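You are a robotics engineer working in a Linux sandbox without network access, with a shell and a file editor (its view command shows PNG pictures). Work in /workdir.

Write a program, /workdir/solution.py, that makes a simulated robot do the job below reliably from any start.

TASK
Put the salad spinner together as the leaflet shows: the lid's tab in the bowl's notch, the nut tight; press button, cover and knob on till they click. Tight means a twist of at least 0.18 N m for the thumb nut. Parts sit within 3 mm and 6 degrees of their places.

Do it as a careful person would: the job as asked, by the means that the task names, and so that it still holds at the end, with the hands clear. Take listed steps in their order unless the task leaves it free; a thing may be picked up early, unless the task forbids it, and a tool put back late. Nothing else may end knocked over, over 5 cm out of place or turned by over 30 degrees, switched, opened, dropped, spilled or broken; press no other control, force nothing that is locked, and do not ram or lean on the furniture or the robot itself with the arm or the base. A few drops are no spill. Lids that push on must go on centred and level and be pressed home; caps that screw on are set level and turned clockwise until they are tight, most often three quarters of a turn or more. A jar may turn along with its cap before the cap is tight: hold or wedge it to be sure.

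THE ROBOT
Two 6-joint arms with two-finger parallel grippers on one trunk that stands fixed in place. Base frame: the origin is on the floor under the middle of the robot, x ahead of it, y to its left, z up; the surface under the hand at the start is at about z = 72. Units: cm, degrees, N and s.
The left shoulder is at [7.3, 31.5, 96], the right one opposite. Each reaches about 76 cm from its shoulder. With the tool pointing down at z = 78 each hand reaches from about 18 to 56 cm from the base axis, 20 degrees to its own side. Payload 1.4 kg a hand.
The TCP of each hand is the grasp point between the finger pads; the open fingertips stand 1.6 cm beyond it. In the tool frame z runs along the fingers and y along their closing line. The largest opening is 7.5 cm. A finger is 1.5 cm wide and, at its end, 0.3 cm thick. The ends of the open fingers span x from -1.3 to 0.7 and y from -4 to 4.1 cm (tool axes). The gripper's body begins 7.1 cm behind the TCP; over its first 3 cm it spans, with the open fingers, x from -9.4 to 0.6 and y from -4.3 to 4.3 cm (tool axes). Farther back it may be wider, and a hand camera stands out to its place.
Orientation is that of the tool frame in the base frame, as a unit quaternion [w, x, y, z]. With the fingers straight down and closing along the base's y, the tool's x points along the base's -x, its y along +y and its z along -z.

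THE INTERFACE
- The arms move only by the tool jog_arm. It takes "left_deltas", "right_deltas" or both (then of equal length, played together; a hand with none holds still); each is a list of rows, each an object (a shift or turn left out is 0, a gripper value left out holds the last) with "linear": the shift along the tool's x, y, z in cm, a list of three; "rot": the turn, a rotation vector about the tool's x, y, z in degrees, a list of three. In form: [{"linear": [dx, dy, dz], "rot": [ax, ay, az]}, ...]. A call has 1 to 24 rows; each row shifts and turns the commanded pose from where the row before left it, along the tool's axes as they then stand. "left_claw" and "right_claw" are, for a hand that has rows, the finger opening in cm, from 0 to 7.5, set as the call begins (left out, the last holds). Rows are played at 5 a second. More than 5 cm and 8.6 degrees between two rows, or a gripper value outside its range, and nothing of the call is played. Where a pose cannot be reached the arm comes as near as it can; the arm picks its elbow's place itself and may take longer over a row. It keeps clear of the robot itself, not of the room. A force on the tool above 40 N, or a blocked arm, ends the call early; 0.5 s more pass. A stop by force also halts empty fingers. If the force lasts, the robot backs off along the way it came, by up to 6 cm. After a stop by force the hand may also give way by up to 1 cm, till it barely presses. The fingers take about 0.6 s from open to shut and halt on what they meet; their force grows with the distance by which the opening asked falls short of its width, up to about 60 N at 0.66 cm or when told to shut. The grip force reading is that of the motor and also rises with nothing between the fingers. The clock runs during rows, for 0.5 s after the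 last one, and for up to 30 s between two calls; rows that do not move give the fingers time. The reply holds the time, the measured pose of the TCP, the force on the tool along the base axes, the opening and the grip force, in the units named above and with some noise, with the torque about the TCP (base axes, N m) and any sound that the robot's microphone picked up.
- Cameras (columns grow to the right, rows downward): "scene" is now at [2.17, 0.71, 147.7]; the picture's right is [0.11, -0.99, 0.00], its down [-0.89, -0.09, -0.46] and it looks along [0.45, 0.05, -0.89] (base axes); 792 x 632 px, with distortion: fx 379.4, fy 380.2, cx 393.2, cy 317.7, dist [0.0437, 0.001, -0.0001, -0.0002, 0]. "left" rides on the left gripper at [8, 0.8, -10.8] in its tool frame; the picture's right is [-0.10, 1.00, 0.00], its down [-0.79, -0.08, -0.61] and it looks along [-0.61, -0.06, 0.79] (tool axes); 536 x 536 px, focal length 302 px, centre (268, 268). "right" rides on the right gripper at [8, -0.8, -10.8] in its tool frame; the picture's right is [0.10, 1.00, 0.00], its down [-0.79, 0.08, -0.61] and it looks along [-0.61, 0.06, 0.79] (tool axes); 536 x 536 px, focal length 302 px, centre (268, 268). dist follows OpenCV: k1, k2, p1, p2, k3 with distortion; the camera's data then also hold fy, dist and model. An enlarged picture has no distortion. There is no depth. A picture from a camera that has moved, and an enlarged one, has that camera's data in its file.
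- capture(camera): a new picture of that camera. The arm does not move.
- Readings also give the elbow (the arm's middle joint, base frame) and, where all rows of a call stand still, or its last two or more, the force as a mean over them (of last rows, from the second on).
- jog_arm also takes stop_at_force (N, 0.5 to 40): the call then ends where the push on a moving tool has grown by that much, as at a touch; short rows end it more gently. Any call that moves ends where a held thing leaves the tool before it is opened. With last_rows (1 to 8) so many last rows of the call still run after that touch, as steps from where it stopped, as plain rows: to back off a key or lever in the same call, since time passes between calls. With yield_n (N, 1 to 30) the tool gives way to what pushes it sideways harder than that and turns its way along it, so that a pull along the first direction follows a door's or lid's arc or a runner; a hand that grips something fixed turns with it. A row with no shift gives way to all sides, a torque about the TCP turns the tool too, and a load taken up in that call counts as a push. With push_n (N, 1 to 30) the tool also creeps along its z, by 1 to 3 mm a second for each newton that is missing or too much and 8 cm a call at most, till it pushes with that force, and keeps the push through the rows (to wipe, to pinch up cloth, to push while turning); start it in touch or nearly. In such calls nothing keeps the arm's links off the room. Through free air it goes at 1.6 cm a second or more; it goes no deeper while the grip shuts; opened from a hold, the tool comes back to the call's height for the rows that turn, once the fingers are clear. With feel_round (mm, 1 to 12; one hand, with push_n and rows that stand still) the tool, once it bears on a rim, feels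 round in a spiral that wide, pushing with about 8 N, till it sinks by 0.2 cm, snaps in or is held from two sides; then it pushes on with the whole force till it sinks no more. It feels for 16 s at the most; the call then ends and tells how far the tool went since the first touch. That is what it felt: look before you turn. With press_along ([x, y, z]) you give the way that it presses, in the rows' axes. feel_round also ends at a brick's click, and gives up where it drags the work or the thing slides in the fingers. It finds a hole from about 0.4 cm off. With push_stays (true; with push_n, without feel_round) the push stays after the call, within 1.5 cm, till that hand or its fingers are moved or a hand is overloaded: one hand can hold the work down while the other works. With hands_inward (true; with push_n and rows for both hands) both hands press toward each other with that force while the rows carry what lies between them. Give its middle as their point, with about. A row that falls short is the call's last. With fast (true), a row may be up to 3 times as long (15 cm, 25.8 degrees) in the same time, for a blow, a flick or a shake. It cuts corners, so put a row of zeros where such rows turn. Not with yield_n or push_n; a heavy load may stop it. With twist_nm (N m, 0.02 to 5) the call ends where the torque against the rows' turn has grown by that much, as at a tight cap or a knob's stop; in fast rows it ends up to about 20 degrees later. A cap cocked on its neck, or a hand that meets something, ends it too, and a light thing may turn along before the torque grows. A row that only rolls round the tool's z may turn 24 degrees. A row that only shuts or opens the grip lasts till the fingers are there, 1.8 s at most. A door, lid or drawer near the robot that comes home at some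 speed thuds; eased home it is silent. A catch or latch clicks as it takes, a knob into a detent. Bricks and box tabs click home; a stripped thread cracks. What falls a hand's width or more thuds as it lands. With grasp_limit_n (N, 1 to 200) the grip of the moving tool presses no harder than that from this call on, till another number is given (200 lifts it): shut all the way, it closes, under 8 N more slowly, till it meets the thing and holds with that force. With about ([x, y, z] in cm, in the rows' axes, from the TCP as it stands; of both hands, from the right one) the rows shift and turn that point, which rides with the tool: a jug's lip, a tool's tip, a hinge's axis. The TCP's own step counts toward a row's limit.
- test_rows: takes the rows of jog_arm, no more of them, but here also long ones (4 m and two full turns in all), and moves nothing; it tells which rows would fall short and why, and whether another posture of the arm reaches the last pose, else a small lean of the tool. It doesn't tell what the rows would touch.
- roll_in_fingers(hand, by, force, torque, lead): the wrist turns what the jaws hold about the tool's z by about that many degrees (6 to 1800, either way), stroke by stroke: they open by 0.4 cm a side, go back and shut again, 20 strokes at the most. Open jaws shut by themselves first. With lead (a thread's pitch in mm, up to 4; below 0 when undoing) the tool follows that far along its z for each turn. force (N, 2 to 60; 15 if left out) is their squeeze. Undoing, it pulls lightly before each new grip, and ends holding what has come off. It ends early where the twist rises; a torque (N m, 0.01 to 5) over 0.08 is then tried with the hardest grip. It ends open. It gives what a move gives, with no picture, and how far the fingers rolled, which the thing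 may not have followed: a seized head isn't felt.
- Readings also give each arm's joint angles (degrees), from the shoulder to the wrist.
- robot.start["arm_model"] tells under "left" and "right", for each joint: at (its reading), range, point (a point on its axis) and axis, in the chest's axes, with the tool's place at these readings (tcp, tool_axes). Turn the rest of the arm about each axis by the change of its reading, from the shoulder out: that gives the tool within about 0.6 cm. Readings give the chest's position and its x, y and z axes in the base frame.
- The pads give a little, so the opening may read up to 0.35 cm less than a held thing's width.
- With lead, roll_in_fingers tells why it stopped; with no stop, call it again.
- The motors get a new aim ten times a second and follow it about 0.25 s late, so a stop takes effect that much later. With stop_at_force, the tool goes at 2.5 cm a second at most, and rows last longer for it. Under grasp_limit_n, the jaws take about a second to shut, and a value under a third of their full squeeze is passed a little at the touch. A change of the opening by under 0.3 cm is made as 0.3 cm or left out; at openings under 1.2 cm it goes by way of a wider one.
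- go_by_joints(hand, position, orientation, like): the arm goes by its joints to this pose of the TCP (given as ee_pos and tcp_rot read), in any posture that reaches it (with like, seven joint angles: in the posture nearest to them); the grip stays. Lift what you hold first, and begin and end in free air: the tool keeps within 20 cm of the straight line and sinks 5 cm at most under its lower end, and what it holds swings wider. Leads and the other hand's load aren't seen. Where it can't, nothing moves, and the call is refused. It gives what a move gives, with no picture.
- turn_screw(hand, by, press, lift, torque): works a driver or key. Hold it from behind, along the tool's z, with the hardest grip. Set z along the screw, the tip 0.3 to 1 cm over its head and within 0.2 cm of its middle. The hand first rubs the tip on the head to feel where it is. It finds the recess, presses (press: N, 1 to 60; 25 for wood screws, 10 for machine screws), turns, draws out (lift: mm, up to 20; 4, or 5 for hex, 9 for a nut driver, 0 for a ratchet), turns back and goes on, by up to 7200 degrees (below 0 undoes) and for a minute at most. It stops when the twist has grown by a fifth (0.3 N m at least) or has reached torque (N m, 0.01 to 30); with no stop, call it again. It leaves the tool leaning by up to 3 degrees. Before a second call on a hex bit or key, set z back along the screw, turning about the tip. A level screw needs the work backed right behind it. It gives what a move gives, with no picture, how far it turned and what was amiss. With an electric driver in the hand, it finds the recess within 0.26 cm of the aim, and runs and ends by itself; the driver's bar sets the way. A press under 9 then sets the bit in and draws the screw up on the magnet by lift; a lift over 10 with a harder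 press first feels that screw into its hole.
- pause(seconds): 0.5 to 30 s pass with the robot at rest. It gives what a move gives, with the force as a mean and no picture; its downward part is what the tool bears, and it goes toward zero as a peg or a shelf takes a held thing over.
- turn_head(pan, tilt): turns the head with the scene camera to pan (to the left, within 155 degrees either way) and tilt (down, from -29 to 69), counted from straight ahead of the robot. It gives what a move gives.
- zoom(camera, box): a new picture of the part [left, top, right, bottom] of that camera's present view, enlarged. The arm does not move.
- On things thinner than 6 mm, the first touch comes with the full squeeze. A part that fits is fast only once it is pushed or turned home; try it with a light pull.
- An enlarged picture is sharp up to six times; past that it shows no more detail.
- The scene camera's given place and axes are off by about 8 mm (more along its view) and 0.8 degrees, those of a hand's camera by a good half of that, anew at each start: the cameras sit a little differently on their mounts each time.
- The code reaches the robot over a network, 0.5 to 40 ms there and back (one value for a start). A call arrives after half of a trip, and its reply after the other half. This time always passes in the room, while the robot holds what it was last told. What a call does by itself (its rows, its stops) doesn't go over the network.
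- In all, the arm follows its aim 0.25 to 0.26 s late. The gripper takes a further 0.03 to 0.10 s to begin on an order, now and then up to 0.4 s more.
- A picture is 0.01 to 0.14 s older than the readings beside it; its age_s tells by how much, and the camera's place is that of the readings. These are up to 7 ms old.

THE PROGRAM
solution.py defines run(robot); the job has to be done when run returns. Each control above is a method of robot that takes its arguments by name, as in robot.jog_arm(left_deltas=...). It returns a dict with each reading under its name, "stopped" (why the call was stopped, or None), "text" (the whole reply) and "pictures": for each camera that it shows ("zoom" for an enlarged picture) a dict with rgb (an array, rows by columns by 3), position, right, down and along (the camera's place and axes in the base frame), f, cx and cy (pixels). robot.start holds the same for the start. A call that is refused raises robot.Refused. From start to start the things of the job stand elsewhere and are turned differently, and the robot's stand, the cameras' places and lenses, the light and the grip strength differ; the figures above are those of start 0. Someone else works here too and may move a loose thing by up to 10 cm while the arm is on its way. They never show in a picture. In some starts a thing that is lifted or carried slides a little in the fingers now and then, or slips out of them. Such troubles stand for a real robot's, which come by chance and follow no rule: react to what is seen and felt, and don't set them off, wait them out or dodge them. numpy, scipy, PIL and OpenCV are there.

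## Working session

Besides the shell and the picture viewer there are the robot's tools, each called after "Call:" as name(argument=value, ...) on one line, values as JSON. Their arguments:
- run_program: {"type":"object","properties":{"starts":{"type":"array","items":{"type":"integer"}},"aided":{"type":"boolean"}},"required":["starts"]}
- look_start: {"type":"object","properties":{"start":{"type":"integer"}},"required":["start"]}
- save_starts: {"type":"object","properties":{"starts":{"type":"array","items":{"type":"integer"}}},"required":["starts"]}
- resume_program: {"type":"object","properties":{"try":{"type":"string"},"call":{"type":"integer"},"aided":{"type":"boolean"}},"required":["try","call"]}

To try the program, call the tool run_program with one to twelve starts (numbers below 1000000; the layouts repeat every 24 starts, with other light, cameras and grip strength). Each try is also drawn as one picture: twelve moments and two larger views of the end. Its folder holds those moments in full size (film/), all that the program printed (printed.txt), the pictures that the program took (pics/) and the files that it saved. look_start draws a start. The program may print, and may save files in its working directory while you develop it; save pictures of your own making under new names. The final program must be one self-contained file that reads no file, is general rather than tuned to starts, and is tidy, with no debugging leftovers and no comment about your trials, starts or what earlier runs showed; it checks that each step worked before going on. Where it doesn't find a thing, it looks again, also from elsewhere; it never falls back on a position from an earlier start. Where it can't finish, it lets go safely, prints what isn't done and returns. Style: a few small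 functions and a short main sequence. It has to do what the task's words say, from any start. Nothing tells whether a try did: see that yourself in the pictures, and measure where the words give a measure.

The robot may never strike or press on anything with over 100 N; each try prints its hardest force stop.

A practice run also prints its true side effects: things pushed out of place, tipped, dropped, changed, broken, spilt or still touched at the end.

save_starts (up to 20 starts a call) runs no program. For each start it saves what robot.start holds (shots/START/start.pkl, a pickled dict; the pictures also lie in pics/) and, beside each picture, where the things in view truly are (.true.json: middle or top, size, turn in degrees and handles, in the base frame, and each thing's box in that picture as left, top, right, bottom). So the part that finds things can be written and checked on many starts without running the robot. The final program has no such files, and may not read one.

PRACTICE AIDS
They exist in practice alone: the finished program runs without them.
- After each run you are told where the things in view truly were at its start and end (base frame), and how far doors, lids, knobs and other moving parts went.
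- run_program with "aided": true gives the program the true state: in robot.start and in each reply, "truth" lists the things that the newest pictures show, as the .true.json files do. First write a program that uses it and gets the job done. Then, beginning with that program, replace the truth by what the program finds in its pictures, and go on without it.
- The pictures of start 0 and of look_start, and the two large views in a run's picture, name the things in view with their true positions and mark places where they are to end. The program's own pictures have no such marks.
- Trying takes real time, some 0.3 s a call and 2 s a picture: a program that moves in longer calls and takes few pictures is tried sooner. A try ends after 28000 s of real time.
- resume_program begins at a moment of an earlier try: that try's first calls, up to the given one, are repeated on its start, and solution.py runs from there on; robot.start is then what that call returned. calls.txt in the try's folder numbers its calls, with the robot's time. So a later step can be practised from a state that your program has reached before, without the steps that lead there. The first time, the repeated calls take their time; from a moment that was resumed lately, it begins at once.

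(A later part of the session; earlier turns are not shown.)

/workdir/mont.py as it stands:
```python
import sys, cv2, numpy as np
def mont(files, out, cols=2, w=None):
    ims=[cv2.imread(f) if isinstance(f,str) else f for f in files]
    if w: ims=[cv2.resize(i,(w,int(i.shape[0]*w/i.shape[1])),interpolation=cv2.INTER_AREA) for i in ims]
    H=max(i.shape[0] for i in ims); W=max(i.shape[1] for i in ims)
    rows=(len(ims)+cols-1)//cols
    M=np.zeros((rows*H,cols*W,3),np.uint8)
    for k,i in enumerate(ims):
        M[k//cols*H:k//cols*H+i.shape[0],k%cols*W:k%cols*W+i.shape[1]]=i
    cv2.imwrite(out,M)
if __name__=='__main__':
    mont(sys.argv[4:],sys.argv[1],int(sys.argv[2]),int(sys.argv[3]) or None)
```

View /workdir/v/a.png

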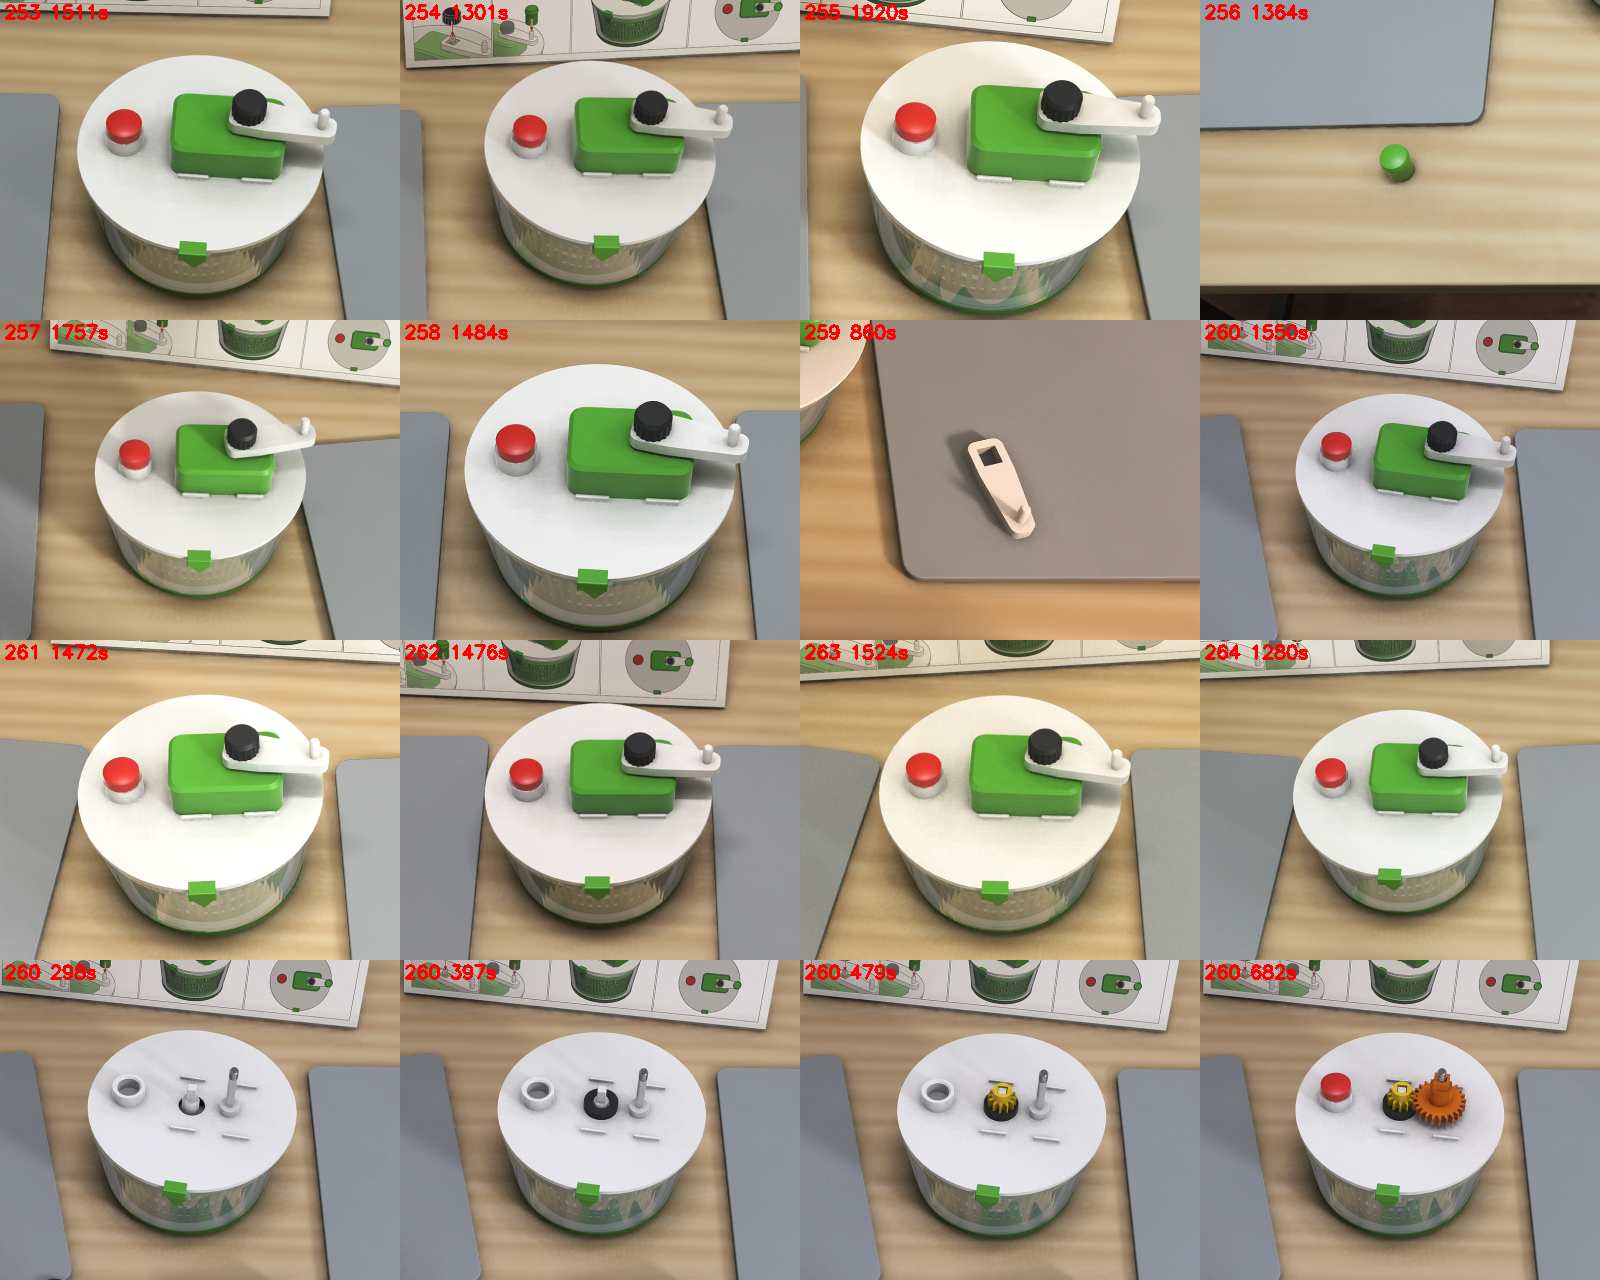

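View /workdir/runs/082_start260/film.png

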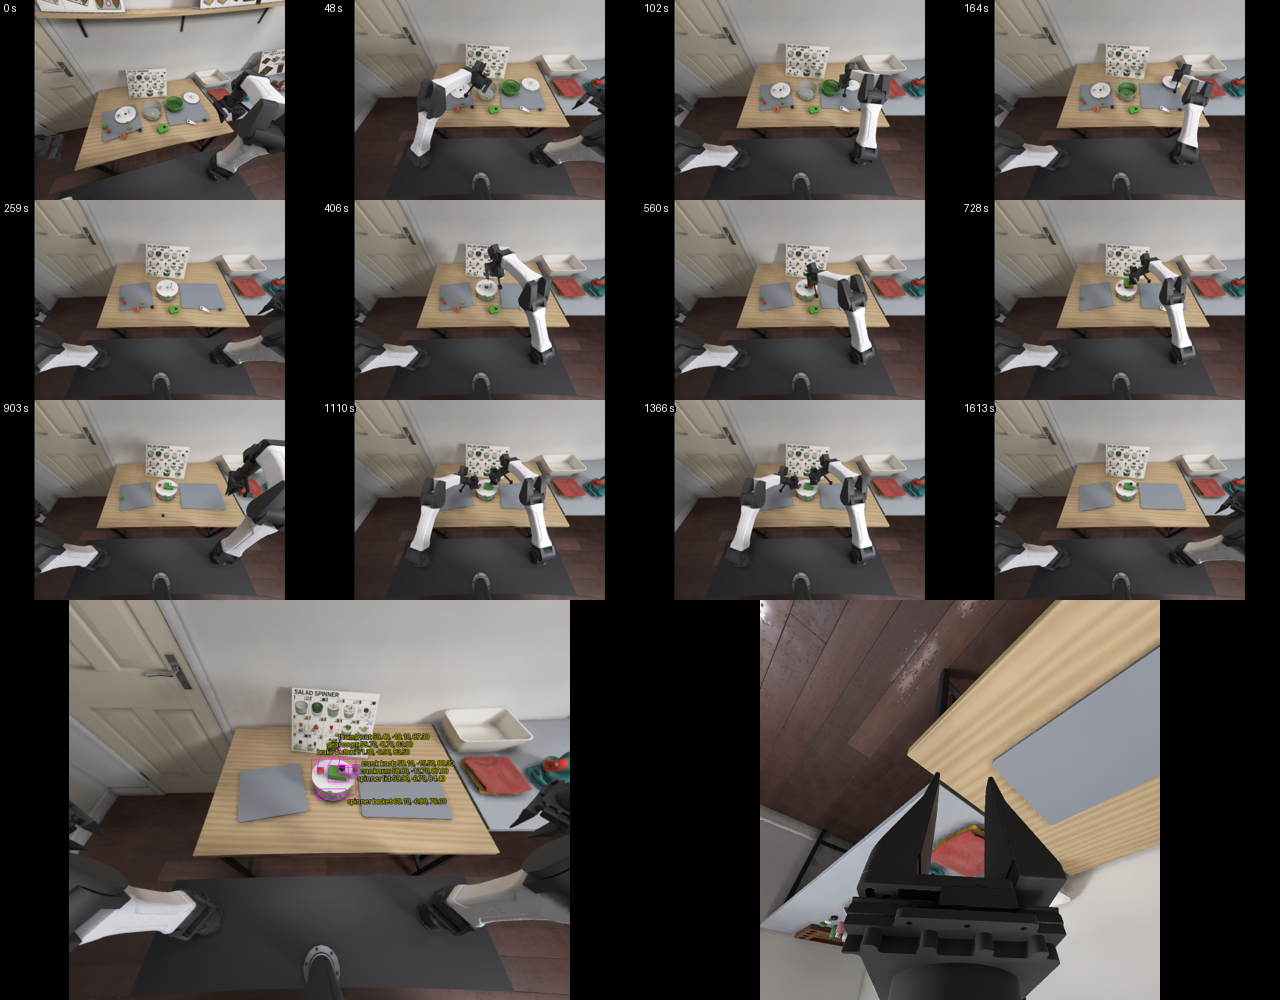

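```bash
cd /workdir && python - <<'E'
import cv2,os,json,numpy as np
from mont import mont
ims=[]
for s in (256,259):
    d=f'runs/082_start{s}/pics/'
    fs=sorted([f for f in os.listdir(d) if f.endswith('zoom.png')],key=lambda f:int(f.split('_')[0]))
    h=[f for f in fs if json.load(open(d+f[:-4]+'.json'))['position'][2]>130]
    for f in h[-3:]+fs[-1:]:
        i=cv2.resize(cv2.imread(d+f),(400,320),interpolation=cv2.INTER_AREA); cv2.putText(i,f'{s} {f}',(4,18),0,0.6,(0,0,255),2); ims.append(i)
mont(ims,'/workdir/v/a.png',4)
E
head -22 solution.py; grep -n -i "dbg\|open(\|pickle\|truth\|imwrite\|start [0-9]\|trial" solution.py; grep -n "print(" solution.py
```

```text
"""Puts the salad spinner together in the leaflet's order.

Each part is found by fitting a model of its edges to the pictures. It is taken, measured in the fingers, steered onto
its seat by camera and then checked; a step that goes wrong is tried again. Units are cm, degrees, N and N m.
"""
import copy
import functools

import cv2
import numpy as np
from scipy.spatial.transform import Rotation

# ---------------------------------------------------------------- poses and joints

UP = np.array([0.0, 0.0, 1.0])
SIDE = {'left': 1.0, 'right': -1.0}
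# The joints' limits; below STEADY the elbow is too straight to settle well.
LOW = np.array([-140.0, -85.0, -72.0, -175.0, -85.0, -115.0])
HIGH = np.array([140.0, 115.0, 82.0, -5.0, 85.0, 115.0])
STEADY = np.array([-140.0, -85.0, -50.0, -175.0, -85.0, -115.0])
FLIP = np.diag([-1.0, 1.0, -1.0])

1674:            print('While clearing the hands:', mishap)
1962:            print('The %s: %s. Trying again.' % (thing.name, mishap))
1983:    print('Not done: ' + ', '.join(left) if left else 'The spinner is together.')
1994:        print('Stopped:', trouble)
```

View /workdir/v/a.png

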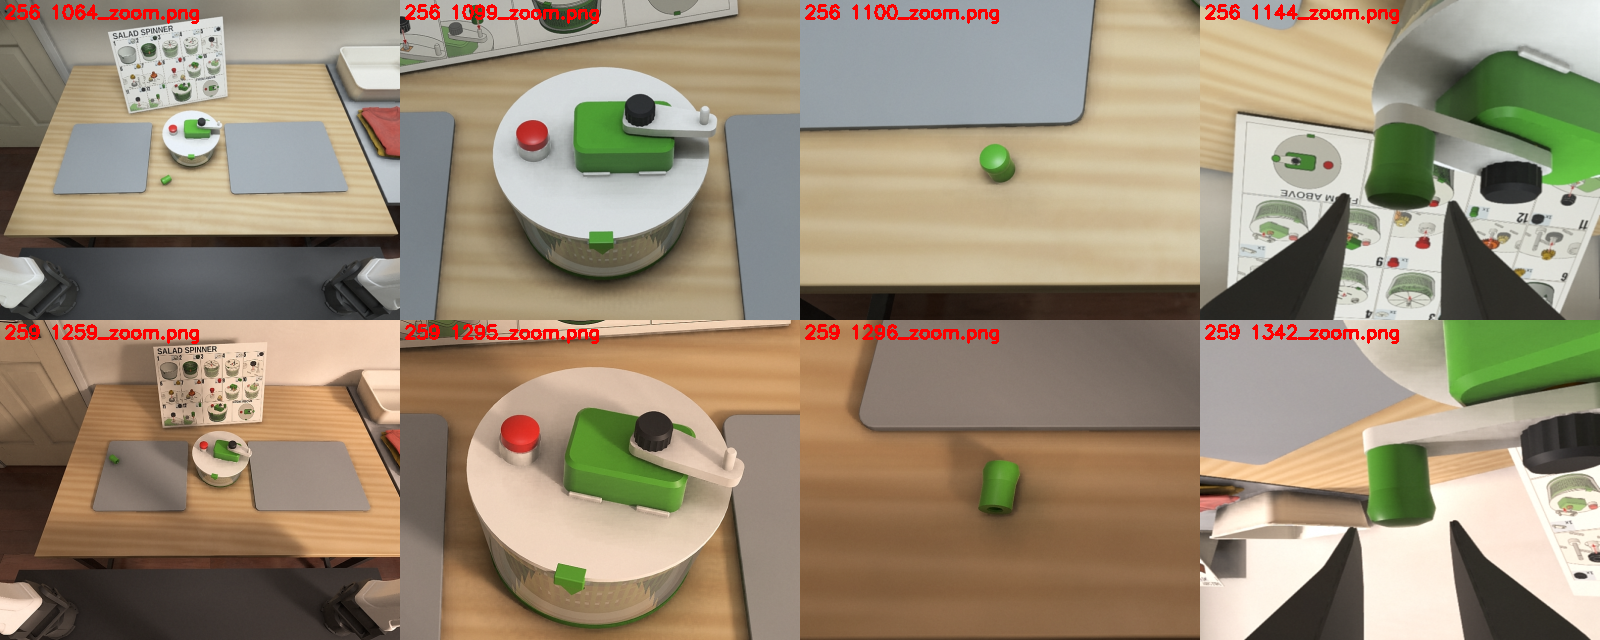

